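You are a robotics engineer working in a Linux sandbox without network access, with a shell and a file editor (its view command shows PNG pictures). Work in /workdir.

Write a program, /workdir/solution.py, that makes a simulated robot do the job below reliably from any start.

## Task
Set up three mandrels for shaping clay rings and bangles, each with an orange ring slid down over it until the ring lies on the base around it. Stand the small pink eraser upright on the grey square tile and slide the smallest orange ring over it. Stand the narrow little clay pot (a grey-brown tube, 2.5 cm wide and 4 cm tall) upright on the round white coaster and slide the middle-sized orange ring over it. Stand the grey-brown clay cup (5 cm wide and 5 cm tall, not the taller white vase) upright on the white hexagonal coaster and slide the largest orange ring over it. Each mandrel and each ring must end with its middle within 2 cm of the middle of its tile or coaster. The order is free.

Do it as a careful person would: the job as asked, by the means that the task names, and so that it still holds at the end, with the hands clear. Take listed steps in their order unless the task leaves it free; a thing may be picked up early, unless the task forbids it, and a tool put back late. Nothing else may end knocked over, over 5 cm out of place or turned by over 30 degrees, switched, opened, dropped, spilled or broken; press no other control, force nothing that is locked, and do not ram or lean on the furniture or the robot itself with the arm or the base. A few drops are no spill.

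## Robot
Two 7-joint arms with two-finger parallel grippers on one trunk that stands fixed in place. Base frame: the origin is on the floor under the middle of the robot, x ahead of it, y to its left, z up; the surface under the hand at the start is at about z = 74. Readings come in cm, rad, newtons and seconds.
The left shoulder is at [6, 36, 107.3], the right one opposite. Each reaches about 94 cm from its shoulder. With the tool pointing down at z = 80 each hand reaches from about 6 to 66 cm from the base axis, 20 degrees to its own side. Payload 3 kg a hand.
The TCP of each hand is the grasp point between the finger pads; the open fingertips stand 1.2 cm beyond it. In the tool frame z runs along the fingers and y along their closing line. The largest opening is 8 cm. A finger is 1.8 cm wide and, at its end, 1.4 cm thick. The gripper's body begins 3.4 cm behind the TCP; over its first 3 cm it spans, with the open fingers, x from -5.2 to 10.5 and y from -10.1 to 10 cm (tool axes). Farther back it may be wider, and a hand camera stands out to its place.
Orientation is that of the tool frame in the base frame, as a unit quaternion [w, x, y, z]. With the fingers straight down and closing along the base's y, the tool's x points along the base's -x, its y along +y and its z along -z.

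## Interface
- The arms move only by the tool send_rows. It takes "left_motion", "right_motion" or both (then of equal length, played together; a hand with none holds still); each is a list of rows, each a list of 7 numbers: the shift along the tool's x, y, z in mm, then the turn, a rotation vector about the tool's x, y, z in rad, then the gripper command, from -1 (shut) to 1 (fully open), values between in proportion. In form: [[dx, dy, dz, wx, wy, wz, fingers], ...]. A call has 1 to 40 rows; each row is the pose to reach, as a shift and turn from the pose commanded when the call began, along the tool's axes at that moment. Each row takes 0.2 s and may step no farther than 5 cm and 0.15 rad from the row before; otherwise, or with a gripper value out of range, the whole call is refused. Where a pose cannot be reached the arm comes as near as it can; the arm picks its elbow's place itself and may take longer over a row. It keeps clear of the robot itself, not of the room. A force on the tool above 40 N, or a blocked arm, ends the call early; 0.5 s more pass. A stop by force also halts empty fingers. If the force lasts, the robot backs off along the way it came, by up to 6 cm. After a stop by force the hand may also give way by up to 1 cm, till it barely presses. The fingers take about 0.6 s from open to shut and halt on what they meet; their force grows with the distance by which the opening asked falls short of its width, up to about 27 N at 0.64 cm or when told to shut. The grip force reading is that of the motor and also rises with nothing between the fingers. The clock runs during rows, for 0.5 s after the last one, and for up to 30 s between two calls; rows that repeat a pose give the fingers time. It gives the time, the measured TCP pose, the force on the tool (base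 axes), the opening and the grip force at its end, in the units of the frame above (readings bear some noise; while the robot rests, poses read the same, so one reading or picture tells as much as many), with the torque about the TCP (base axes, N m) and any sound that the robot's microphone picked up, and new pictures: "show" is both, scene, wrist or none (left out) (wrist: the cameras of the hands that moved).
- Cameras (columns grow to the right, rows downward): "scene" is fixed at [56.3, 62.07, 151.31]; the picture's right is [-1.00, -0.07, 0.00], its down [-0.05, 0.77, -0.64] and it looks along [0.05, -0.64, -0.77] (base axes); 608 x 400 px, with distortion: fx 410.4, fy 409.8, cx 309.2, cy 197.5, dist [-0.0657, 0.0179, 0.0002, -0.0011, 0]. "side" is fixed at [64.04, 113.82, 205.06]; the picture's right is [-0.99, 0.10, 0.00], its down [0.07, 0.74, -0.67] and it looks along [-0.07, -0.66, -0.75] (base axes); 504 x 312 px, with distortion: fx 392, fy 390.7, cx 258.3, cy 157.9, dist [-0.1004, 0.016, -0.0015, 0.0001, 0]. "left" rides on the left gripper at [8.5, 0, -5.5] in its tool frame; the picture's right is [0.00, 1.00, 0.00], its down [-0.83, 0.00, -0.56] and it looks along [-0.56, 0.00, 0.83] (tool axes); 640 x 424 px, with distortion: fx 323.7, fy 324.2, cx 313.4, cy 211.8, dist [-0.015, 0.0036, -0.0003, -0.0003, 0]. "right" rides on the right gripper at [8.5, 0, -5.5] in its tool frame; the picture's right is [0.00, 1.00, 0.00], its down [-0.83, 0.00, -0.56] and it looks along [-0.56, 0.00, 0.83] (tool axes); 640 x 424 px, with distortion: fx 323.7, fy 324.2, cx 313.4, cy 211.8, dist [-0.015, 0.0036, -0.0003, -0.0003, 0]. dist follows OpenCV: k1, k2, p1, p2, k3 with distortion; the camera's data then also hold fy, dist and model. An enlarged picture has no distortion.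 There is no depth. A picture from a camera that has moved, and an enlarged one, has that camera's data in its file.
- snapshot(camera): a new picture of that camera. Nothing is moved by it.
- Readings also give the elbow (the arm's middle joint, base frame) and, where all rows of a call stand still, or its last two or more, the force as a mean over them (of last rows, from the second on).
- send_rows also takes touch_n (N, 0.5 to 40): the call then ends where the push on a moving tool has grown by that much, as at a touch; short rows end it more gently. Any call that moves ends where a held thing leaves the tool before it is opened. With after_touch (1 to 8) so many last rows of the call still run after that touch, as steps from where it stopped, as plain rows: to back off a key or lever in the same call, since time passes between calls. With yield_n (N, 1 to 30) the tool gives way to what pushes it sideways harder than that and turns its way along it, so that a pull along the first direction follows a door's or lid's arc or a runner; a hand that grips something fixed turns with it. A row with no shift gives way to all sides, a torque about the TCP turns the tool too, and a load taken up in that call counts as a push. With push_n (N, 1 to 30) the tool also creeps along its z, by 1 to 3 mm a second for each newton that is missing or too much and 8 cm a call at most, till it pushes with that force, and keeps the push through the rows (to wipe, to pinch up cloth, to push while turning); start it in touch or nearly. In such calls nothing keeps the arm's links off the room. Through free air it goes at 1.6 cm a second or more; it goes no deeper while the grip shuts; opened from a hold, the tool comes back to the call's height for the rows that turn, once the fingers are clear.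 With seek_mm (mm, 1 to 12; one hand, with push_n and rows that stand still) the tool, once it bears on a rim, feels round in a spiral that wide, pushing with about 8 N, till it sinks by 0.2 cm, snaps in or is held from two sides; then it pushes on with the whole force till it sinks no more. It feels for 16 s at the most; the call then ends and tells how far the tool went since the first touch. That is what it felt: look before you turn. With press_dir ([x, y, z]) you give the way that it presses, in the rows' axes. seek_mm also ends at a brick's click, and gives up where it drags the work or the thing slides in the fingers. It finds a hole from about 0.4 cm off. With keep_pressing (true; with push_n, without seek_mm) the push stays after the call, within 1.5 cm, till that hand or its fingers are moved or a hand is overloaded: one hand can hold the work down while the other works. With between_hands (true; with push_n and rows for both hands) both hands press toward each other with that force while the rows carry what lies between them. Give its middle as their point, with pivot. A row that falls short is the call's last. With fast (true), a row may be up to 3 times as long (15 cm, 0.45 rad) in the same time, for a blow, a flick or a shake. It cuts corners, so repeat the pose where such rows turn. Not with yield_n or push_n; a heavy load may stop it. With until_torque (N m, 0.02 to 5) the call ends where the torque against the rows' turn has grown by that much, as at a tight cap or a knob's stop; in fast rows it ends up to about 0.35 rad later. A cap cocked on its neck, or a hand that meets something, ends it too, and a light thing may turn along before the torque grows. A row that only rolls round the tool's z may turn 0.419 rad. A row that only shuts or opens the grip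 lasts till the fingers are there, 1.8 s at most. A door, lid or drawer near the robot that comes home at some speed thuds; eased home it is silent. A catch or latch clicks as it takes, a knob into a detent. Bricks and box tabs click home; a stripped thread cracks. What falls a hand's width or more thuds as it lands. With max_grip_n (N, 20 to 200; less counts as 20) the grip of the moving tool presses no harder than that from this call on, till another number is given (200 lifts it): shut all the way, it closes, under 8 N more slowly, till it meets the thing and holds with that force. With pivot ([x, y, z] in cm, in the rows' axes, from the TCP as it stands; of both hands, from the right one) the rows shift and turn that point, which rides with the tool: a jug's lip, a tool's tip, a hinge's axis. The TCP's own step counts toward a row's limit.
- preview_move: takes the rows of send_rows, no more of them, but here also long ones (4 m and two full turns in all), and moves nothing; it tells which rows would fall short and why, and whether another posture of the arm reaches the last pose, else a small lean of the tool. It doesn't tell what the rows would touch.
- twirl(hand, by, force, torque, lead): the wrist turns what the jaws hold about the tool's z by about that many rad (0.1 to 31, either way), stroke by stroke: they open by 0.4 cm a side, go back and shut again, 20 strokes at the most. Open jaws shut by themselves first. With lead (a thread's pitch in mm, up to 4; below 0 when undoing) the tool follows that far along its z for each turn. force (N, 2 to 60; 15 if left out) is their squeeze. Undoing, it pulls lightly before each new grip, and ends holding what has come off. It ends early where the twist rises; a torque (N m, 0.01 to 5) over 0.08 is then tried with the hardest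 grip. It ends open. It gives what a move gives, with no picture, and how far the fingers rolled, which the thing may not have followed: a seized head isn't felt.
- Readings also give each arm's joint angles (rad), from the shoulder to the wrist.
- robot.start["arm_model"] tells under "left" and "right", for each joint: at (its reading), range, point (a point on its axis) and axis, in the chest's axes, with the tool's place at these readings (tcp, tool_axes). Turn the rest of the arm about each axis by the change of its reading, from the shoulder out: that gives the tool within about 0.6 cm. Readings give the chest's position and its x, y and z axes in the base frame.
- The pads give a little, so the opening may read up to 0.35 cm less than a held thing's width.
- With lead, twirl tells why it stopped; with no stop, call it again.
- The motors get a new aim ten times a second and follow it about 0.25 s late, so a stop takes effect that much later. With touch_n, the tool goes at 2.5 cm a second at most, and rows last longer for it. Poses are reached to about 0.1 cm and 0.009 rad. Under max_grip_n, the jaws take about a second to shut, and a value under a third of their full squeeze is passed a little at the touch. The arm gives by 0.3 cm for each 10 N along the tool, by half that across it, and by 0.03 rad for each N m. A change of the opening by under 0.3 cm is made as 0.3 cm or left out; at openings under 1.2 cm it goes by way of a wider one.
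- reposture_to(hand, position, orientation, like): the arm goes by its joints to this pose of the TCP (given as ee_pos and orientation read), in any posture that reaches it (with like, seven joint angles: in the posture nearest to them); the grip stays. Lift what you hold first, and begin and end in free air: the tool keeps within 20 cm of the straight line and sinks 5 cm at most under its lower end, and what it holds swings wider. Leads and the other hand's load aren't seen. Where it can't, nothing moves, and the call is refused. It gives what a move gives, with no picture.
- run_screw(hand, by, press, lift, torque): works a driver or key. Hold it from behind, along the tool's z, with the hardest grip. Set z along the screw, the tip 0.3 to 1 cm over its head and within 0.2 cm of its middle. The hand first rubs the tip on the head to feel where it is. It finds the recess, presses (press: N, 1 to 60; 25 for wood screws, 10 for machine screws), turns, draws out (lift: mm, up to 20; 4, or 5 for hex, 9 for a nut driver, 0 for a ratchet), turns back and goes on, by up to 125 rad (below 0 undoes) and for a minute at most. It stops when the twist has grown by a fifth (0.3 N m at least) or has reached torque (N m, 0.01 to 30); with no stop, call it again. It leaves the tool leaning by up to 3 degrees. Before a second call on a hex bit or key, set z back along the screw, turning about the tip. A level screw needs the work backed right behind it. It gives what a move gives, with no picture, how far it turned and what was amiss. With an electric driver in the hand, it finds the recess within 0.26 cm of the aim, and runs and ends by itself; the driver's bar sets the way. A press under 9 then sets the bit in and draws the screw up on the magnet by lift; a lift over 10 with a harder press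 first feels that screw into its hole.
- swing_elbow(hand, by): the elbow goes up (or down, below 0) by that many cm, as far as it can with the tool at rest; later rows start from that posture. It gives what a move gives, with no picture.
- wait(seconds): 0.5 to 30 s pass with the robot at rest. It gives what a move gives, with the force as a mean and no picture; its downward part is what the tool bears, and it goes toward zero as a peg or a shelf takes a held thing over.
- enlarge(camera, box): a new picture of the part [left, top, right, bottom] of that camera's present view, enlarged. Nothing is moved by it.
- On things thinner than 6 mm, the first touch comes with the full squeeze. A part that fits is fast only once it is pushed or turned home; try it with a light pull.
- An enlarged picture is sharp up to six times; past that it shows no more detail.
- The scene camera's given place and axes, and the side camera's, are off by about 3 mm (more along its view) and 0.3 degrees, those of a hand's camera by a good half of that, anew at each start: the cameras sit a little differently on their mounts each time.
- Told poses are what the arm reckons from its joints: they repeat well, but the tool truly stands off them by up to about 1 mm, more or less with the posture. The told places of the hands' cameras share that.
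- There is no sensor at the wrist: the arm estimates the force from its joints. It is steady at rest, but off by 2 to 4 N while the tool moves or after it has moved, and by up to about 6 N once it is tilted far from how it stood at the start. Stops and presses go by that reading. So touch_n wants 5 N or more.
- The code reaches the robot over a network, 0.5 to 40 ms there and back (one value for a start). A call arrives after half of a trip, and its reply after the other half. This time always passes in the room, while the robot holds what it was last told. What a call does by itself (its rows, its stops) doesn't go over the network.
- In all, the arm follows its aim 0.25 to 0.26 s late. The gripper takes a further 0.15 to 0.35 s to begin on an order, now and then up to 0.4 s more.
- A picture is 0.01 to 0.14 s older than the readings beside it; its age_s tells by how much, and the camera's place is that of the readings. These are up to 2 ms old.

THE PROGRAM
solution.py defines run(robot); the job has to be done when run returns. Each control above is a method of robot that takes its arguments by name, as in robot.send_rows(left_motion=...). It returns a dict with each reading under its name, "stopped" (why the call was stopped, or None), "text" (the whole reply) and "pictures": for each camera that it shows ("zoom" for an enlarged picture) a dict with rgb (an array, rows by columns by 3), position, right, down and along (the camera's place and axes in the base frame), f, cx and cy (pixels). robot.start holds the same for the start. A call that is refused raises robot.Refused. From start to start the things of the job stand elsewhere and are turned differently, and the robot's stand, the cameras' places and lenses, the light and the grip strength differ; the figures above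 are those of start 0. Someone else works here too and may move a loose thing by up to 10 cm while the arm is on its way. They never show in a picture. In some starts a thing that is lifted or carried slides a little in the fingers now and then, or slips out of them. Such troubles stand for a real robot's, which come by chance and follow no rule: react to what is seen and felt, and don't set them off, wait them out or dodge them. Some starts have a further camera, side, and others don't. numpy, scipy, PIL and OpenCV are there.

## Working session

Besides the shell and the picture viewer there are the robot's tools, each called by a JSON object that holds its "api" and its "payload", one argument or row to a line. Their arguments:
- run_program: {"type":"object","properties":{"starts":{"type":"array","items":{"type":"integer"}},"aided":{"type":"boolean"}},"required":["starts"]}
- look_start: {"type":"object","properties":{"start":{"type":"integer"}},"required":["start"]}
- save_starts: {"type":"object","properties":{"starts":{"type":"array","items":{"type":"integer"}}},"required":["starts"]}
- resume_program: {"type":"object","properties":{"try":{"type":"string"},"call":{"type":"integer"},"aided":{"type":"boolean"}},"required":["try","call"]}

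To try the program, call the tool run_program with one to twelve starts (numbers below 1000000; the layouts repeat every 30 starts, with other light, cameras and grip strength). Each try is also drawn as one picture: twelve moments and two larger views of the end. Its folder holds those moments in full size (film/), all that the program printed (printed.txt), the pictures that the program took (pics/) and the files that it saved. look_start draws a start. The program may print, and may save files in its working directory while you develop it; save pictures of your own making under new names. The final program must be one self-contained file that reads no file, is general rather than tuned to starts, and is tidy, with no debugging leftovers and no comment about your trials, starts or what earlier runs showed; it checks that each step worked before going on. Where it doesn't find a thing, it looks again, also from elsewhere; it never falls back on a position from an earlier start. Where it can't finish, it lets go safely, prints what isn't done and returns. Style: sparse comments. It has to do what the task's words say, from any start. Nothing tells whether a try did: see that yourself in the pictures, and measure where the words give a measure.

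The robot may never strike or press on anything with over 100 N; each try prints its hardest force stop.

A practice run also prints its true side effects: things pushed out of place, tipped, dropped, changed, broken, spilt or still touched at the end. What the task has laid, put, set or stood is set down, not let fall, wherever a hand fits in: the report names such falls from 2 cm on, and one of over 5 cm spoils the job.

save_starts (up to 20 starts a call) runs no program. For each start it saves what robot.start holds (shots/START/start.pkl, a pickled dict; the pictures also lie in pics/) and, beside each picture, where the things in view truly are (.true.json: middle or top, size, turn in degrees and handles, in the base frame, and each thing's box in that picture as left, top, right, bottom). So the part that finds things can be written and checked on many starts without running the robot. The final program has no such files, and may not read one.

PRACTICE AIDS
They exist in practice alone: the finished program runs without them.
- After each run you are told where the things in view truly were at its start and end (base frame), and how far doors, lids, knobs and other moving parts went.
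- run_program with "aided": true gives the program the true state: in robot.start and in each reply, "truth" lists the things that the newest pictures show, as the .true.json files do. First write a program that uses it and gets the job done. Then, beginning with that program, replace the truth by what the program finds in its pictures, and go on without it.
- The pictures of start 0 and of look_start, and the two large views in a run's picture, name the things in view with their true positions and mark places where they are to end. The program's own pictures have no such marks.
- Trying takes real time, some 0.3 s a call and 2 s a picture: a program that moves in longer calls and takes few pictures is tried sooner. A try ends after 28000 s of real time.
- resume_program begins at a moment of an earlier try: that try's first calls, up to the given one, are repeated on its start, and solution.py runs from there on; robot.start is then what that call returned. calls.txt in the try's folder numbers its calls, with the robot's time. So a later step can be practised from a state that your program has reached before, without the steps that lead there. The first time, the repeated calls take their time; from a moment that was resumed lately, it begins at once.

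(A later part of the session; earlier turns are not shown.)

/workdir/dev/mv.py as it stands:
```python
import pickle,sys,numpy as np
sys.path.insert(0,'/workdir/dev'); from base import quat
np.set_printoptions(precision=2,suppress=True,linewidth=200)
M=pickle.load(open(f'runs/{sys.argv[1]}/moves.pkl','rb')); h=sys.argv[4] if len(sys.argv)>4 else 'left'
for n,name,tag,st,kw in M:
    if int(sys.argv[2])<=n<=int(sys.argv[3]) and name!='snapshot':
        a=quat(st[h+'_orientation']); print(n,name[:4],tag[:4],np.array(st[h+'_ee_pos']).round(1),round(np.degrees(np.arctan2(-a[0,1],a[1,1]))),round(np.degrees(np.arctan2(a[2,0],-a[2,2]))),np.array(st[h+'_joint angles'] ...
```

{"api": "run_program", "payload": {
  "starts": [531,536,550,553],
  "aided": true
}}

```text
start 531: the program ran to its end; ended at 613 s after 395 calls; force stops 0; side effects: none; picture: runs/033_start531/film.png
truly, at the start (base frame, cm): pink eraser middle [35.6, -34.1, 75.2], turned -32.0 degrees; damp clay tile middle [61.4, -12.2, 74.3], turned -163.0 degrees; small shaping ring middle [66.0, 10.0, 75.0], turned -90.0 degrees; tall clay pot middle [40.8, 9.3, 76.1], turned -76.0 degrees; round clay coaster middle [53.3, -2.2, 74.3], turned 179.0 degrees; medium shaping ring middle [66.7, 16.3, 75.0], turned 28.0 degrees; damp clay cup middle [31.0, -11.0, 76.6], turned -90.0 degrees; hexagonal clay coaster middle [66.0, -0.7, 74.3], turned -127.0 degrees; large shaping ring middle [64.0, 27.0, 75.0], turned -90.0 degrees; near side flap middle [53.9, -22.6, 87.1], turned to 78.0 degrees (shut -90.0, open 78.0); front end flap middle [41.8, -34.1, 89.2], turned to 22.0 degrees (shut -90.0, open 22.0); far side flap middle [55.8, -40.7, 89.4], turned to 26.0 degrees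 (shut -90.0, open 26.0); maroon paint brush middle [63.1, 39.9, 74.5], turned 96.0 degrees; rubber stamp middle [55.5, 44.5, 77.7], turned -80.0 degrees; ball stylus middle [52.1, 24.2, 74.5], turned -61.0 degrees; back end flap middle [69.2, -31.1, 88.3], turned to 48.0 degrees (shut -90.0, open 48.0)
truly, at the end (base frame, cm): pink eraser middle [61.4, -12.0, 75.9], turned -90.0 degrees; damp clay tile middle [61.4, -12.2, 74.3], turned -163.0 degrees; small shaping ring middle [61.6, -12.4, 75.7], turned 161.0 degrees; tall clay pot middle [53.0, -1.7, 76.7], turned -78.0 degrees; round clay coaster middle [53.3, -2.3, 74.3], turned 179.0 degrees; medium shaping ring middle [52.3, -1.6, 75.7], turned -2.0 degrees; damp clay cup middle [66.1, -0.6, 77.2], turned 130.0 degrees; hexagonal clay coaster middle [66.0, -0.7, 74.3], turned -127.0 degrees; large shaping ring middle [66.3, -0.5, 75.7], turned 20.0 degrees; art brush middle [64.0, 65.6, 86.6], turned -72.0 degrees; art brush middle [65.0, 66.3, 86.6], turned -40.0 degrees; art brush middle [64.8, 69.0, 86.4], turned 5.0 degrees; art brush middle [65.5, 67.9, 86.6], turned 8.0 degrees; far side flap middle [55.8, -40.7, 89.4], turned to 26.0 degrees (shut -90.0, open 26.0); brush jar middle [63.3, 67.6, 81.5], turned -90.0 degrees; wooden modelling spatula middle [46.5, 63.3, 74.2], turned 0.0 degrees
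truly, parts that move: near side flap turns from -90 (shut) to 78 (open) degrees: 78 at the start, 78 to 78 on the way, 78 at the end; front end flap turns from -90 (shut) to 22 (open) degrees: 22 at the start, 22 to 22 on the way, 22 at the end; far side flap turns from -90 (shut) to 26 (open) degrees: 26 at the start, 26 to 26 on the way, 26 at the end; back end flap turns from -90 (shut) to 48 (open) degrees: 48 at the start, 48 to 48 on the way, 48 at the end
Trying again: injected.
Trying again: injected.
Trying again: injected.
Trying again: injected.
Trying again: injected.
Trying again: the hand met something on its way down.

start 536: the program ran to its end; ended at 1317 s after 496 calls; force stops 0; side effects: pink cap tipped; picture: runs/033_start536/film.png
truly, at the start (base frame, cm): pink eraser middle [39.5, -7.9, 75.2], turned -90.0 degrees; damp clay tile middle [52.5, 1.0, 74.3], turned -90.0 degrees; small shaping ring middle [61.0, 20.0, 75.0], turned -90.0 degrees; tall clay pot middle [32.3, 19.0, 76.1], turned -90.0 degrees; round clay coaster middle [48.0, 10.5, 74.3], turned -90.0 degrees; medium shaping ring middle [61.0, 28.0, 75.0], turned -90.0 degrees; damp clay cup middle [26.0, -1.0, 76.6], turned -90.0 degrees; hexagonal clay coaster middle [58.0, 10.0, 74.3], turned -90.0 degrees; large shaping ring middle [59.0, 37.0, 75.0], turned -90.0 degrees; near side flap middle [48.9, -12.6, 87.1], turned to 78.0 degrees (shut -90.0, open 78.0); back end flap middle [64.2, -21.1, 88.3], turned to 48.0 degrees (shut -90.0, open 48.0); far side flap middle [50.8, -30.7, 89.4], turned to 26.0 degrees (shut -90.0, open 26.0); packing paper middle [58.7, -24.2, 81.2], its own corners [[58.0, -18.4, 74.4], [56.1, -27.9, 74.4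], [56.1, -28.0, 85.9], [58.5, -18.2, 86.8]], 11% lying open; front end flap middle [36.8, -24.1, 89.2], turned to 22.0 degrees (shut -90.0, open 22.0); cardboard box middle [49.9, -22.7, 80.2], turned -84.0 degrees; clay pack middle [51.1, -22.5, 77.4], turned -83.0 degrees
truly, at the end (base frame, cm): pink eraser middle [47.8, 0.7, 74.8], turned 151.0 degrees; damp clay tile middle [52.6, 1.1, 74.3], turned -90.0 degrees; small shaping ring middle [61.0, 20.0, 75.0], turned -90.0 degrees; tall clay pot middle [32.3, 19.0, 76.1], turned -90.0 degrees; round clay coaster middle [48.0, 10.5, 74.3], turned -90.0 degrees; medium shaping ring middle [61.0, 28.0, 75.0], turned -90.0 degrees; damp clay cup middle [26.0, -1.0, 76.6], turned -90.0 degrees; hexagonal clay coaster middle [58.0, 10.0, 74.3], turned -90.0 degrees; large shaping ring middle [59.0, 37.0, 75.0], turned -90.0 degrees; art brush middle [59.0, 75.6, 86.6], turned -72.0 degrees; art brush middle [60.0, 76.3, 86.6], turned -40.0 degrees; art brush middle [60.5, 77.9, 86.6], turned 8.0 degrees; art brush middle [59.8, 79.0, 86.4], turned 5.0 degrees; rubber stamp middle [50.5, 54.5, 77.7], turned -80.0 degrees; ink pad middle [53.4, 65.5, 74.7], turned -90.0 degrees; brush jar middle [58.3, 77.6, 81.5], turned -90.0 degrees
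truly, parts that move: near side flap turns from -90 (shut) to 78 (open) degrees: 78 at the start, 78 to 78 on the way, 78 at the end; back end flap turns from -90 (shut) to 48 (open) degrees: 48 at the start, 48 to 48 on the way, 48 at the end; far side flap turns from -90 (shut) to 26 (open) degrees: 26 at the start, 26 to 26 on the way, 26 at the end; front end flap turns from -90 (shut) to 22 (open) degrees: 22 at the start, 22 to 22 on the way, 22 at the end
Trying again: injected.
Trying again: the hand met something on its way down.
Trying again: the hand met something on its way down.
Trying again: the hand met something on its way down.
Trying again: the hand met something on its way down.
Trying again: the hand met something on its way down.
Trying again: the hand met something on its way down.
Trying again: the hand met something on its way down.
Trying again: the hand met something on its way down.
Trying again: the hand met something on its way down.
Trying again: the hand met something on its way down.
Trying again: the hand met something on its way down.
Trying again: the hand met something on its way down.
Trying again: the hand met something on its way down.
Trying again: the hand met something on its way down.
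Trying again: the hand met something on its way down.
Trying again: the hand met something on its way down.
Trying again: the hand met something on its way down.
Trying again: the hand met something on its way down.
Trying again: the hand met something on its way down.
Trying again: the hand met something on its way down.
Trying again: the hand met something on its way down.
Not done: the pink eraser on the square tile with the smallest ring round it.
Not done: the clay pot on the round coaster with the middle-sized ring round it.
Not done: the clay cup on the hexagonal coaster with the largest ring round it.

start 550: the program ran to its end; ended at 647 s after 407 calls; force stops 0; side effects: none; picture: runs/033_start550/film.png
truly, at the start (base frame, cm): pink eraser middle [49.3, -13.7, 75.2], turned 180.0 degrees; damp clay tile middle [57.1, -15.8, 74.3], turned 101.0 degrees; small shaping ring middle [66.0, 10.0, 75.0], turned -90.0 degrees; tall clay pot middle [42.9, 10.2, 76.1], turned -154.0 degrees; round clay coaster middle [53.0, 0.5, 74.3], turned -90.0 degrees; medium shaping ring middle [65.3, 16.0, 75.0], turned 8.0 degrees; damp clay cup middle [33.9, -32.0, 76.5], turned 50.0 degrees; hexagonal clay coaster middle [64.5, 0.6, 74.3], turned -158.0 degrees; large shaping ring middle [65.2, 24.5, 75.0], turned 31.0 degrees; near side flap middle [53.9, -22.6, 87.1], turned to 78.0 degrees (shut -90.0, open 78.0); far side flap middle [55.8, -40.7, 89.4], turned to 26.0 degrees (shut -90.0, open 26.0); front end flap middle [41.8, -34.1, 89.2], turned to 22.0 degrees (shut -90.0, open 22.0); back end flap middle [69.2, -31.1, 88.3], turned to 48.0 degrees (shut -90.0, open 48.0); packing paper middle [63.7, -34.2, 81.2], its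 own corners [[63.0, -28.4, 74.4], [61.1, -37.9, 74.4], [61.1, -38.0, 85.9], [63.5, -28.2, 86.8]], 11% lying open; cardboard box middle [54.9, -32.7, 80.2], turned -84.0 degrees; clay pack middle [56.1, -32.5, 77.4], turned -83.0 degrees
truly, at the end (base frame, cm): pink eraser middle [57.1, -14.0, 75.9], turned -19.0 degrees; damp clay tile middle [57.1, -15.8, 74.3], turned 101.0 degrees; small shaping ring middle [56.8, -14.3, 75.7], turned -159.0 degrees; tall clay pot middle [53.0, 0.9, 76.7], turned -11.0 degrees; round clay coaster middle [53.1, 0.9, 74.3], turned -95.0 degrees; medium shaping ring middle [53.0, 0.9, 75.7], turned -42.0 degrees; damp clay cup middle [64.7, 1.0, 77.2], turned -148.0 degrees; hexagonal clay coaster middle [64.5, 0.6, 74.3], turned -157.0 degrees; large shaping ring middle [64.7, 0.9, 75.7], turned 21.0 degrees; art brush middle [64.0, 65.6, 86.6], turned -72.0 degrees; art brush middle [65.0, 66.3, 86.6], turned -40.0 degrees; art brush middle [64.8, 69.0, 86.4], turned 5.0 degrees; art brush middle [65.5, 67.9, 86.6], turned 8.0 degrees; far side flap middle [55.8, -40.7, 89.4], turned to 26.0 degrees (shut -90.0, open 26.0); brush jar middle [63.3, 67.6, 81.5], turned -90.0 degrees; wooden modelling spatula middle [46.5, 63.3, 74.2], turned 0.0 degrees
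truly, parts that move: near side flap turns from -90 (shut) to 78 (open) degrees: 78 at the start, 78 to 78 on the way, 78 at the end; far side flap turns from -90 (shut) to 26 (open) degrees: 26 at the start, 26 to 26 on the way, 26 at the end; front end flap turns from -90 (shut) to 22 (open) degrees: 22 at the start, 22 to 22 on the way, 22 at the end; back end flap turns from -90 (shut) to 48 (open) degrees: 48 at the start, 48 to 48 on the way, 48 at the end
Trying again: injected.
Trying again: injected.
Trying again: the hand met something on its way down.
Trying again: injected.
Trying again: the hand was stopped on its way.
Trying again: the hand was stopped on its way.

start 553: the program ran to its end; ended at 777 s after 470 calls; force stops 0; side effects: none; picture: runs/033_start553/film.png
truly, at the start (base frame, cm): pink eraser middle [36.1, -33.4, 75.2], turned 16.0 degrees; damp clay tile middle [60.5, -16.0, 74.3], turned 80.0 degrees; small shaping ring middle [61.1, 4.0, 75.0], turned -155.0 degrees; tall clay pot middle [44.3, 6.7, 76.1], turned 173.0 degrees; round clay coaster middle [53.0, 0.5, 74.3], turned -90.0 degrees; medium shaping ring middle [67.3, 6.5, 75.0], turned 94.0 degrees; damp clay cup middle [48.8, -16.3, 76.5], turned -100.0 degrees; hexagonal clay coaster middle [66.7, -3.9, 74.3], turned 99.0 degrees; large shaping ring middle [64.7, 19.4, 75.0], turned -76.0 degrees; front end flap middle [41.8, -34.1, 89.2], turned to 22.0 degrees (shut -90.0, open 22.0); near side flap middle [53.9, -22.6, 87.1], turned to 78.0 degrees (shut -90.0, open 78.0); far side flap middle [55.8, -40.7, 89.4], turned to 26.0 degrees (shut -90.0, open 26.0); clay pack middle [47.8, -33.5, 77.4], turned -85.0 degrees; cardboard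 box middle [54.9, -32.7, 80.2], turned -84.0 degrees; clay pack middle [56.1, -32.5, 77.4], turned -83.0 degrees; yellow slip cup middle [38.5, -22.1, 75.6], turned -90.0 degrees
truly, at the end (base frame, cm): pink eraser middle [60.5, -14.5, 75.9], turned 135.0 degrees; damp clay tile middle [60.5, -16.1, 74.3], turned 80.0 degrees; small shaping ring middle [60.6, -14.7, 75.7], turned -115.0 degrees; tall clay pot middle [53.0, 0.4, 76.7], turned -108.0 degrees; round clay coaster middle [53.1, 0.5, 74.3], turned -90.0 degrees; medium shaping ring middle [53.0, 0.5, 75.7], turned 64.0 degrees; damp clay cup middle [66.6, -3.8, 77.2], turned -132.0 degrees; hexagonal clay coaster middle [66.7, -3.9, 74.3], turned 99.0 degrees; large shaping ring middle [66.8, -3.9, 75.7], turned -76.0 degrees; art brush middle [64.0, 65.6, 86.6], turned -72.0 degrees; art brush middle [65.0, 66.3, 86.6], turned -40.0 degrees; art brush middle [64.8, 69.0, 86.4], turned 5.0 degrees; art brush middle [65.5, 67.9, 86.6], turned 8.0 degrees; far side flap middle [55.8, -40.7, 89.4], turned to 26.0 degrees (shut -90.0, open 26.0); brush jar middle [63.3, 67.6, 81.5], turned -90.0 degrees; wooden modelling spatula middle [46.5, 63.3, 74.2], turned 0.0 degrees
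truly, parts that move: front end flap turns from -90 (shut) to 22 (open) degrees: 22 at the start, 22 to 22 on the way, 22 at the end; near side flap turns from -90 (shut) to 78 (open) degrees: 78 at the start, 78 to 78 on the way, 78 at the end; far side flap turns from -90 (shut) to 26 (open) degrees: 26 at the start, 26 to 26 on the way, 26 at the end; back end flap turns from -90 (shut) to 48 (open) degrees: 48 at the start, 48 to 48 on the way, 48 at the end
Trying again: injected.
Trying again: injected.
Trying again: the hand met something on its way down.
Trying again: the hand met something on its way down.
Trying again: the hand met something on its way down.
Trying again: injected.
Trying again: injected.
Trying again: injected.
```

```bash
cd /workdir; grep -E "> pick|send_rows|PRINT|INJECT" runs/033_start536/log.txt | sed 's/, /,/g; s/  */ /g' | cut -c1-250 | awk '!/PRINT/' | head -18; for s in 531 550 553; do echo == $s; grep -B4 -E "PRINT.*(met something|stopped)" runs/033_start$s/log.txt | grep -E "> p|send_rows|INJECT" | sed 's/, /,/g; s/  */ /g' | cut -c1-210; done
```

```text
[42 41s] > pick eraser left [39.42,-7.69,75.85,-100.0,-30.0] aside 3 cost 3.3
[54 89s] INJECT eraser [47.3 -0.2] 48
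[70 112s] > pick eraser left [47.93,0.88,75.67,62.66,42.0] aside 0 cost 9.0
[76 150s] send_rows pick {'touch_n': 9} stopped in row 6 (left hand): the force on the tool changed by as much as was asked; the commanded pose now lies on the row's line,as far along as the tool got
[84 158s] > pick eraser left [47.82,0.67,75.5,-118.79,0.0] aside 0 cost 5.9
[94 204s] send_rows pick {'touch_n': 9} stopped in row 6 (left hand): the force on the tool changed by as much as was asked; the commanded pose now lies on the row's line,as far along as the tool got
[103 213s] > pick eraser left [47.77,0.71,75.5,-28.38,0.0] aside 3 cost 6.6
[109 251s] send_rows pick {'touch_n': 9} stopped in row 10 (left hand): the force on the tool changed by as much as was asked; the commanded pose now lies on the row's line,as far along as the tool got
[118 261s] > pick eraser right [47.91,1.05,75.64,62.78,50.0] aside 0 cost 12.5
[132 315s] send_rows pick {'touch_n': 9} stopped in row 6 (right hand): the force on the tool changed by as much as was asked; the commanded pose now lies on the row's line,as far along as the tool got
[140 324s] > pick eraser left [47.96,1.04,75.64,62.03,50.0] aside 0 cost 25.2
[154 378s] send_rows pick {'touch_n': 9} stopped in row 6 (left hand): the force on the tool changed by as much as was asked; the commanded pose now lies on the row's line,as far along as the tool got
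[162 386s] > pick eraser left [47.89,0.8,75.68,-118.39,-31.0] aside 0 cost 9.8
[173 433s] send_rows pick {'touch_n': 9} stopped in row 6 (left hand): the force on the tool changed by as much as was asked; the commanded pose now lies on the row's line,as far along as the tool got
[182 443s] > pick eraser right [47.62,0.8,75.67,152.08,24.0] aside 0 cost 7.0
[197 498s] send_rows pick {'touch_n': 9} stopped in row 6 (right hand): the force on the tool changed by as much as was asked; the commanded pose now lies on the row's line,as far along as the tool got
[205 507s] > pick eraser left [47.81,0.77,75.5,-208.99,0.0] aside 0 cost 8.3
[220 559s] send_rows pick {'touch_n': 9} stopped in row 6 (left hand): the force on the tool changed by as much as was asked; the commanded pose now lies on the row's line,as far along as the tool got
== 531
[339 529s] > pick large left [64.07,26.84,76.1,0.0,0.0] aside 0 cost 0.4
[351 552s] send_rows pick {'touch_n': 9} stopped in row 6 (left hand): the force on the tool changed by as much as was asked; the commanded pose now lies on the row's line,as far along as the tool got
== 550
[168 274s] > pick pot left [47.16,4.7,75.64,-39.47,50.0] aside 0 cost 8.3
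[176 291s] send_rows pick {'touch_n': 9} stopped in row 6 (left hand): the force on the tool changed by as much as was asked; the commanded pose now lies on the row's line,as far along as the tool got
[276 436s] INJECT cup [57.7 -5.7] 48
[277 438s] send_rows start {} stopped in row 4 (left hand): the held thing left the tool; the commanded pose is now the measured one
[294 459s] INJECT cup [ 50.6 -12.1] 48
[295 461s] send_rows start {} stopped in row 5 (left hand): the held thing left the tool; the commanded pose is now the measured one
== 553
[163 275s] > pick pot left [47.05,-1.15,75.74,-65.42,42.0] aside 0 cost 6.2
[169 288s] send_rows pick {'touch_n': 9} stopped in row 6 (left hand): the force on the tool changed by as much as was asked; the commanded pose now lies on the row's line,as far along as the tool got
[177 296s] > pick pot right [47.06,-1.24,75.74,-66.75,42.0] aside 0 cost 6.5
[192 327s] send_rows pick {'touch_n': 9} stopped in row 6 (right hand): the force on the tool changed by as much as was asked; the commanded pose now lies on the row's line,as far along as the tool got
[200 335s] > pick pot right [46.97,-1.12,75.84,113.98,-20.0] aside 0 cost 3.1
[209 358s] send_rows pick {'touch_n': 9} stopped in row 6 (right hand): the force on the tool changed by as much as was asked; the commanded pose now lies on the row's line,as far along as the tool got
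```

```bash
cd /workdir; python3 dev/mv.py 033_start536 68 122 left | grep -E "pick" | cut -c1-200 | head -24
```

```text
71 send pick [46.9 -0.8 85. ] 70 36 [ 0.93  0.39 -0.3   2.23  1.24  0.76  0.84] [ 0. -0. -1.] 3.46
72 send pick [47.9  0.9 82.6] 63 42 [ 0.82  0.49 -0.3   2.15  1.22  0.95  0.68] [ 1.  1. -2.] 3.46
74 send pick [48.   0.9 78.7] 63 42 [ 0.8   0.58 -0.27  2.11  1.28  0.93  0.61] [0. 2. 0.] 3.46
76 send pick [48.   0.8 76.2] 63 42 [ 0.78  0.64 -0.24  2.08  1.32  0.91  0.56] [ 2.  1. -0.] 3.46
85 send pick [46.8 -2.2 88.4] 44 12 [ 1.11  0.35 -0.4   2.15  0.53  0.75  1.09] [ 0. -0. -2.] 3.46
86 repo pick [46.8 -2.3 88.4] 44 12 [0.71 0.32 0.   2.17 0.34 0.69 1.22] [ 1.  0. -3.] 3.46
87 send pick [48.5 -0.4 88.2] -3 3 [0.67 0.33 0.03 2.16 0.03 0.69 0.62] [ 0. -0.  0.] 3.46
88 send pick [48.7  0.2 87.3] -44 0 [ 0.57  0.33  0.12  2.2  -0.07  0.61 -0.02] [-1. -0. -1.] 3.46
89 send pick [48.2  0.6 83.6] -85 0 [ 0.46  0.41  0.23  2.21 -0.18  0.55 -0.66] [-1. -0. -2.] 3.46
90 send pick [47.8  0.6 82.5] -119 0 [ 0.35  0.44  0.33  2.22 -0.29  0.52 -1.16] [-0. -0. -2.] 3.46
92 send pick [47.8  0.7 78.6] -119 0 [ 0.38  0.53  0.29  2.2  -0.35  0.45 -1.13] [ 0.  1. -1.] 3.46
94 send pick [47.9  0.7 76. ] -119 0 [ 0.39  0.6   0.27  2.17 -0.37  0.41 -1.12] [-0. -0. -0.] 3.46
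104 send pick [45.1 -0.4 90. ] -52 8 [ 0.56  0.28  0.2   2.16 -0.1   0.85 -0.08] [-0. -0. -1.] 4.21
105 send pick [45.1  2.1 82.5] -28 0 [ 0.58  0.36  0.13  2.33 -0.1   0.46  0.29] [-1.  0. -1.] 4.21
107 send pick [45.2  2.1 79.2] -28 0 [ 0.59  0.44  0.11  2.31 -0.12  0.39  0.31] [-0. -0.  0.] 4.21
109 send pick [47.8  0.6 76. ] -28 0 [ 0.6   0.58  0.09  2.19 -0.14  0.38  0.31] [-0.  1.  1.] 4.21
119 send pick [ 47.3   4.  104.5] -60 22 [ 0.5   0.17  0.22  1.88 -0.16  1.46 -0.28] [-1. -0. -1.] 7.99
120 send pick [ 48.8  26.2 108. ] -42 15 [ 0.27 -0.19  0.01  2.22 -0.12  1.35 -0.41] [-1.  1. -1.] 7.99
121 send pick [ 48.2  50.2 108. ] -13 5 [-0.01 -0.28 -0.28  2.33 -0.13  1.17 -0.46] [ 0. -0. -0.] 7.99
122 send pick [ 48.   62.1 108. ] 0 0 [-0.12 -0.18 -0.42  2.24 -0.08  1.07 -0.49] [ 1. -1. -1.] 7.99
```

```bash
cd /workdir; ls; ls dev dev/src; wc -l dev/src/*.py; cat solution.py
```

```text
dev
pics
runs
shots
solution.py
start0
dev:
D0.pkl
D12.pkl
D13.pkl
D16.pkl
D25.pkl
D26.pkl
D29.pkl
D4.pkl
D5.pkl
D7.pkl
D8.pkl
D9.pkl
__pycache__
base.py
build.py
cache
core.py
crop.py
ed.py
edge.py
harness.py
ik_test.py
inject.py
lg.py
m1.png
m2.png
m3.png
ml.py
mont.py
mv.py
off.py
probe_flap.py
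probe_grip.py
probe_hand.py
probe_survey.py
probe_swing.py
show.py
sim.py
sim2.py
simall.sh
simsome.sh
src
st.sh
st1.py
st2.py
stress.py
summ.py
summ.txt
summ2.py
t2.py
t3.py
t_alt.py
t_base.py
t_base2.py
t_cal.py
t_cal2.py
t_cand.py
t_cand2.py
t_cart.py
t_ch.py
t_ch2.py
t_ch3.py
t_depth.py
t_edge.py
t_edge2.py
t_edge3.py
t_edge4.py
t_edge5.py
t_edge6.py
t_edge7.py
t_find.py
t_find2.py
t_fing.py
t_fit.py
t_flap.py
t_fp.py
t_fp2.py
t_fp3.py
t_g.py
t_hand.py
t_ik.py
t_j.py
t_lie.py
t_loc.py
t_loc2.py
t_loc3.py
t_ly2.py
t_ly3.py
t_ly4.py
t_ly5.py
t_ly6.py
t_ly7.py
t_lying.py
t_mem.py
t_ph.py
t_plan.py
t_prof.py
t_prof2.py
t_room.py
t_room2.py
t_self.py
t_self2.py
t_tile.py
t_tri.py
t_true.py
t_v.py
truth.py
vis.py
wrapper.py

dev/src:
a_head.py
b_view.py
bb_find.py
c_room.py
d_arm.py
e_plan.py
f_job.py
  174 dev/src/a_head.py
  158 dev/src/b_view.py
  224 dev/src/bb_find.py
  135 dev/src/c_room.py
  209 dev/src/d_arm.py
  267 dev/src/e_plan.py
  314 dev/src/f_job.py
 1481 total
import sys; sys.path.insert(0,'/workdir/dev')
import harness, inject
def run(robot): harness.go(robot, inject.drops(dict(eraser=1,pot=2,cup=2)))
```

```bash
cd /workdir; cat dev/src/f*.py
```

```text
class Job:
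    MAX_TURNS, MAX_SURVEYS = 45, 5
    TOUCH = 9

    def __init__(self, robot):
        self.body = Body(robot)
        self.things, self.fixtures, self.failed = {}, [], []
        self.planner, self.surveys, self.looks_left = None, 0, 2
        self.hand, self.load, self.gripped, self.aimed, self.exit = HANDS[0], None, None, None, None
        self.spots, self.attempts, self.planned, self.checked = [], 0, 0.0, set()
        self.edge = far_edge([self.body.view(self.body.shoot(hand, robot.start['pictures'][hand])) for hand in HANDS])

    @staticmethod
    def rest(hand):
        return np.array([48, 62 * SIDE[hand], TABLE + 34, 0.0, 0.0])

    def go(self, paths, speed=3.5, free=False):
        if not self.body.move(paths, speed, free):
            raise Trouble('the hand was stopped on its way', self.body.pose(*paths) if len(paths) == 1 else None)

    def unwind(self, hand):
        x, y = self.body.pose(hand)[:2]
        self.body.unwind(hand, np.array([min(x, self.edge - 18), y, TABLE + 32]))

    def withdraw(self):
        self.back_out()
        for hand in sorted(self.body.stuck):
            self.unwind(hand)

    def glide(self, hand, onward):
        """Goes to the first of these poses, in a posture from which the arm can follow the others."""
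        for unwound in (False, True):
            if unwound:
                self.unwind(hand)
            path, awkward = self.planner.way(hand, onward, max(self.body.width(hand), self.body.asked[hand]), self.load)
            if awkward < Planner.AWKWARD or unwound:
                self.go({hand: path}, 2.2 if self.load else 3.5, free=True)
                if self.planner.awkwardness(hand, onward[None])[0] < Planner.AWKWARD:
                    return
        raise Trouble('the arm cannot go on from its posture')

    def park(self, hands):
        for hand in hands:
            if self.planner and np.linalg.norm(self.body.pose(hand) - self.rest(hand)) > 5:
                self.glide(hand, self.rest(hand)[None])

    def travel(self, hand, onward):
        self.park(other for other in HANDS if other != hand)
        self.hand, self.aimed = hand, (hand, onward[-1])
        self.glide(hand, onward)

    def descend(self, route, poses):
        self.exit = route.poses
        if not self.body.move({self.hand: poses}, 1.0, touch_n=self.TOUCH):
            raise Trouble('the hand met something on its way down', route.poses[0])

    def back_out(self):
        """Leaves a grasp or a set-down the way the hand came in."""
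        poses, self.exit = self.exit, None
        if poses is not None:
            here = self.body.pose(self.hand)
            passed = np.linalg.norm(poses[:, :3] - here[:3], axis=1).argmin()
            ahead = poses[passed + (poses[passed, 2] < here[2] + 0.1):]
            if len(ahead):
                self.go({self.hand: ahead}, 1.5)

    def sweep(self):
        """Three rows of pictures from high over the bench, the last with the hands turned round."""
        rows = ((29, 0, 34, ((33, -9), (20, -21), (6, -33))), (18, 0, 26, ((9, -28), (23, -15), (36, -3))),
                (14, 180, 34, ((31, -8), (17, -19), (4, -31))))
        shots, shift = [], 4 * (self.surveys % 2 - 1)
        self.body.asked = dict.fromkeys(HANDS, 8.0)
        for back, turn, tilt, stops in rows:
            if turn:
                self.go({hand: [[self.edge - 18, y, TABLE + 30, -SIDE[hand] * yaw, 0] for yaw in (0, turn)]
                         for hand, y in zip(HANDS, (30, -15))}, 4.5, free=True)
            for stop in stops:
                self.go({hand: [[self.edge - back, y + shift, TABLE + 30, -SIDE[hand] * turn, tilt]]
                         for hand, y in zip(HANDS, stop)}, 4.5, free=True)
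                shots += [self.body.shoot(hand) for hand in HANDS]
        self.go({hand: [[48, 30 * SIDE[hand], TABLE + 32, -SIDE[hand] * turn / 2, 0], self.rest(hand)] for hand in HANDS}, 4.5, free=True)
        return shots

    def survey(self):
        """Maps the whole bench and finds the things on it."""
        self.park(HANDS)
        self.surveys += 1
        shots = self.sweep()
        for hand in HANDS:
            self.body.calibrate([shot for shot in shots if shot.hand == hand])
        views = [self.body.view(shot) for shot in shots]
        self.edge = far_edge(views, self.edge)
        stereo = Stereo(views)
        points = stereo.points(self.edge - BENCH_DEPTH)
        carton = find_carton(points)
        self.fixtures = [carton] if carton else []
        for carton, view in itertools.product(self.fixtures, views):
            carton.hide_in(view)
        self.review(KINDS, Chart(views, (self.edge - 23, 0), (24, 60)))
        for view in views:
            view.cue_maps.clear()
        self.planner = Planner(Room(self.edge, stereo, points, carton, self.things.values()), self.body, self.things, self.failed)
        self.looks_left -= 1

    def others(self, name):
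        return [thing for thing in self.things.values() if thing.name != name] + self.fixtures

    def missing(self):
        return [name for name in KINDS if name not in self.things and not (self.load and self.load.name == name)]

    def review(self, names, chart):
        for name in KINDS:
            if name in names:
                known, others = self.things.pop(name, None), self.others(name)
                covered = known and name in BASES and any(self.on_base(thing, known) for thing in self.things.values())
                if thing := find(name, chart, others, known) or covered and known:
                    self.things[name] = thing

    def look(self):
        """A picture from the working hand, in which its load is measured anew."""
        view, tool = self.body.view(self.body.shoot(self.hand)), self.body.tool(self.hand)
        if self.load:
            if not self.holds():
                raise Trouble(f'the {self.load.kind.label} is not in the fingers')
            self.load = measure_load(self.load, self.gripped, view, self.others(None), *tool)
            view.screens = [self.load.carried(*tool)]
        return view

    def look_down(self, spot, offsets, turn=0):
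        views = []
        for offset in offsets:
            hands = [self.hand] if self.load or views else HANDS
            hand, pose = self.planner.outlook(hands, spot, offset, 0 if views else turn, self.load)
            if not self.load:
                self.body.asked[hand] = 8.0
            self.travel(hand, pose[None])
            views.append(self.look())
        return Chart(views, spot, 15)

    def look_round(self, spot):
        """Finds the things near a spot again, and those that are missing: from one side, and if need be from the other."""
        near = [name for name, thing in self.things.items() if np.linalg.norm(thing.centre[:2] - spot[:2]) < 6]
        for turn in (0, 180):
            if self.missing() or not turn:
                self.review(near + self.missing(), self.look_down(spot, ((3, 0), (-3, 5), (-3, -5)), turn))
        self.spots, self.looks_left = [], 2

    def sight(self, name, views):
        """Confirms in a first view that a thing is in its place, or refines that with a second; returns the correction."""
        known, others = self.things[name], self.others(name)
        if len(views) > 1:
            seen = rested(fit(known, views, others, [0.2, 0.2, 0.1, 0], UP, (0.3, 0.3, 1, 0)), others)
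        else:
            seen = find(name, Chart(views, known.centre, 9), others, known)
        if seen is None or seen.apart(known) > 1.5 or seen.axis @ known.axis < 0.95:
            raise Trouble(f'the {known.kind.label} is not where it was', known.centre)
        self.things[name] = seen
        return seen.centre - known.centre

    def holds(self):
        return self.body.width(self.hand) > self.load.span(1) / 2

    def pick(self, name, route):
        hand, thing = route.hand, self.things[name]
        load = in_hand(thing, route.poses[0])
        self.body.asked[hand] = opening(load)
        self.travel(hand, route.poses[::-1])
        route = route.moved(self.sight(name, [self.look()]))
        self.descend(route, [0.6 * route.poses[2] + 0.4 * route.poses[3]])
        route = route.moved(self.sight(name, [self.look()]))
        self.descend(route, route.poses[2::-1])
        self.body.grip(hand, 0.0)
        if abs(self.body.width(hand) - load.span(1)) > 0.6:
            self.body.grip(hand, opening(load))
            raise Trouble(f'the fingers missed the {thing.kind.label}', thing.centre)
        self.load = self.gripped = replace(self.things.pop(name), axes=thing.axes).relative(*self.body.tool(hand))
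        self.attempts = 0
        self.checked.clear()
        self.look()
        self.exit = route.poses[:3]
        self.back_out()

    def aim(self, route, goal, views):
        """The route again after a new look at the load and at what it goes on, and the fall left at its end."""
        axis = self.load.axis
        views.append(self.look())
        if goal.base:
            self.sight(goal.mandrel or goal.base, views)
        if self.load.axis @ axis < 0.985:
            raise Trouble(f'the {self.load.kind.label} has turned in the fingers')
        lows, fall = self.planner.low_poses(self.load, goal, [route.poses[0, 3]], route.poses[0, 4])
        return route.moved((lows[0] - route.poses[0])[:3]), fall

    def put(self, goal, route):
        hand, name, views = self.hand, self.load.name, []
        self.attempts += 1
        self.travel(hand, route.poses[::-1])
        route, _ = self.aim(route, goal, views)
        self.descend(route, route.poses[2:0:-1])
        route, fall = self.aim(route, goal, views)
        self.exit = route.poses
        self.go({hand: route.poses[1:2]})
        self.body.move({hand: [shifted(route.poses[0], (0 if fall else -0.4) * UP)]}, 0.3, touch_n=self.TOUCH)
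        self.look()
        there, floor = self.load.carried(*self.body.tool(hand)), goal.point(self.things)[2]
        if there.foot > floor + fall + 0.6:
            raise Trouble(f'the {there.kind.label} did not go all the way down', there.centre)
        self.body.grip(hand, opening(self.load))
        self.things[name], self.load = rested(replace(there, axes=goal.axes), self.others(name)), None
        self.back_out()
        self.sight(name, [self.look()])

    @staticmethod
    def on_base(thing, base):
        return bool(thing and base) and thing.upright and thing.apart(base) < 1.85 and thing.foot > TABLE + 0.3

    def complete(self, *names):
        base, mandrel, ring = map(self.things.get, names)
        return self.on_base(mandrel, base) and self.on_base(ring, base) and ring.apart(mandrel) < ring.kind.bore

    def open_steps(self):
        missing = self.missing()
        for base, mandrel, ring in SETS:
            if base in missing or mandrel in missing or self.complete(base, mandrel, ring):
                continue
            stood = self.on_base(self.things.get(mandrel), self.things[base])
            strays = [name for name, thing in self.things.items() if name not in (*BASES, mandrel, stood and ring)
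                      and thing.apart(self.things[base]) < thing.kind.radius + KINDS[ring].radius]
            if strays:
                yield strays[0], self.planner.free_spot(strays[0])
            elif not stood:
                yield mandrel, self.planner.mandrel_goal(base, mandrel, ring)
            elif ring not in missing:
                yield ring, Goal(base, mandrel)

    def choose(self):
        """The first open step, unless it is hard and will be easier once the other sets are done."""
        put_off = []
        for name, goal in self.open_steps():
            plan = self.planner.plan(name, goal)
            if plan.grasp:
                later = self.planner.supposing(standing(other, self.things[base].centre, self.things[base].top)
                                               for base, *pair in SETS for other in pair if name not in pair and base in self.things)
                if plan.cost <= Planner.EASY or plan.cost < later.plan(name, goal).cost + 2:
                    return plan
                put_off.append(plan)
        return min(put_off, key=lambda plan: plan.cost, default=None)

    def deliver(self, goal):
        """Sets the load down at its goal, or on a free spot if that cannot be done from this grasp."""
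        route = goal and self.planner.best_set_down(self.hand, self.load, goal)
        if not route or route.cost > self.planned + 20:
            goal, route = self.planner.refuge(self.hand, self.load)
        self.put(goal, route)

    def inspect(self, names):
        """Looks down on a finished set once more."""
        spot = self.things[names[0]].centre
        self.review(names, self.look_down(spot, [(0, 0)]))
        if not self.complete(*names):
            raise Trouble(f'the {KINDS[names[0]].label} needs a closer look', spot)
        self.checked.add(names)

    def turn(self):
        """Does the next thing that is called for; False when nothing is."""
        self.aimed = None
        if self.load and not self.holds():
            self.spots, self.load = [self.body.pose(self.hand)] * 2, None
        self.withdraw()
        if self.spots:
            self.look_round(self.spots.pop())
        elif self.load:
            self.deliver(dict(self.open_steps()).get(self.load.name) if self.attempts < 3 else None)
        elif self.missing() and self.looks_left and self.surveys < self.MAX_SURVEYS:
            self.survey()
        elif plan := self.choose():
            self.planned = plan.cost
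            self.pick(plan.name, plan.grasp)
            self.deliver(plan.goal)
        elif unchecked := [names for names in SETS if self.complete(*names) and names not in self.checked]:
            self.inspect(unchecked[0])
        else:
            return False
        return True

    def leave(self):
        self.withdraw()
        if self.load and self.holds():
            self.deliver(None)
        self.park(HANDS)

    def persist(self, step, tries):
        """Repeats a step while it has more to do or runs into trouble."""
        for _ in range(tries):
            try:
                if not step():
                    return
            except Trouble as trouble:
                print(f'Trying again: {trouble}.')
                if trouble.spot is not None:
                    self.spots = [trouble.spot] * 2
                if self.aimed:
                    self.failed.append(self.aimed)

    def do(self):
        self.persist(self.turn, self.MAX_TURNS)
        self.persist(self.leave, 4)
        for base, mandrel, ring in SETS:
            if not self.complete(base, mandrel, ring):
                print(f'Not done: the {KINDS[mandrel].label} on the {KINDS[base].label} with the {KINDS[ring].label} round it.')


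def run(robot):
    Job(robot).do()
```

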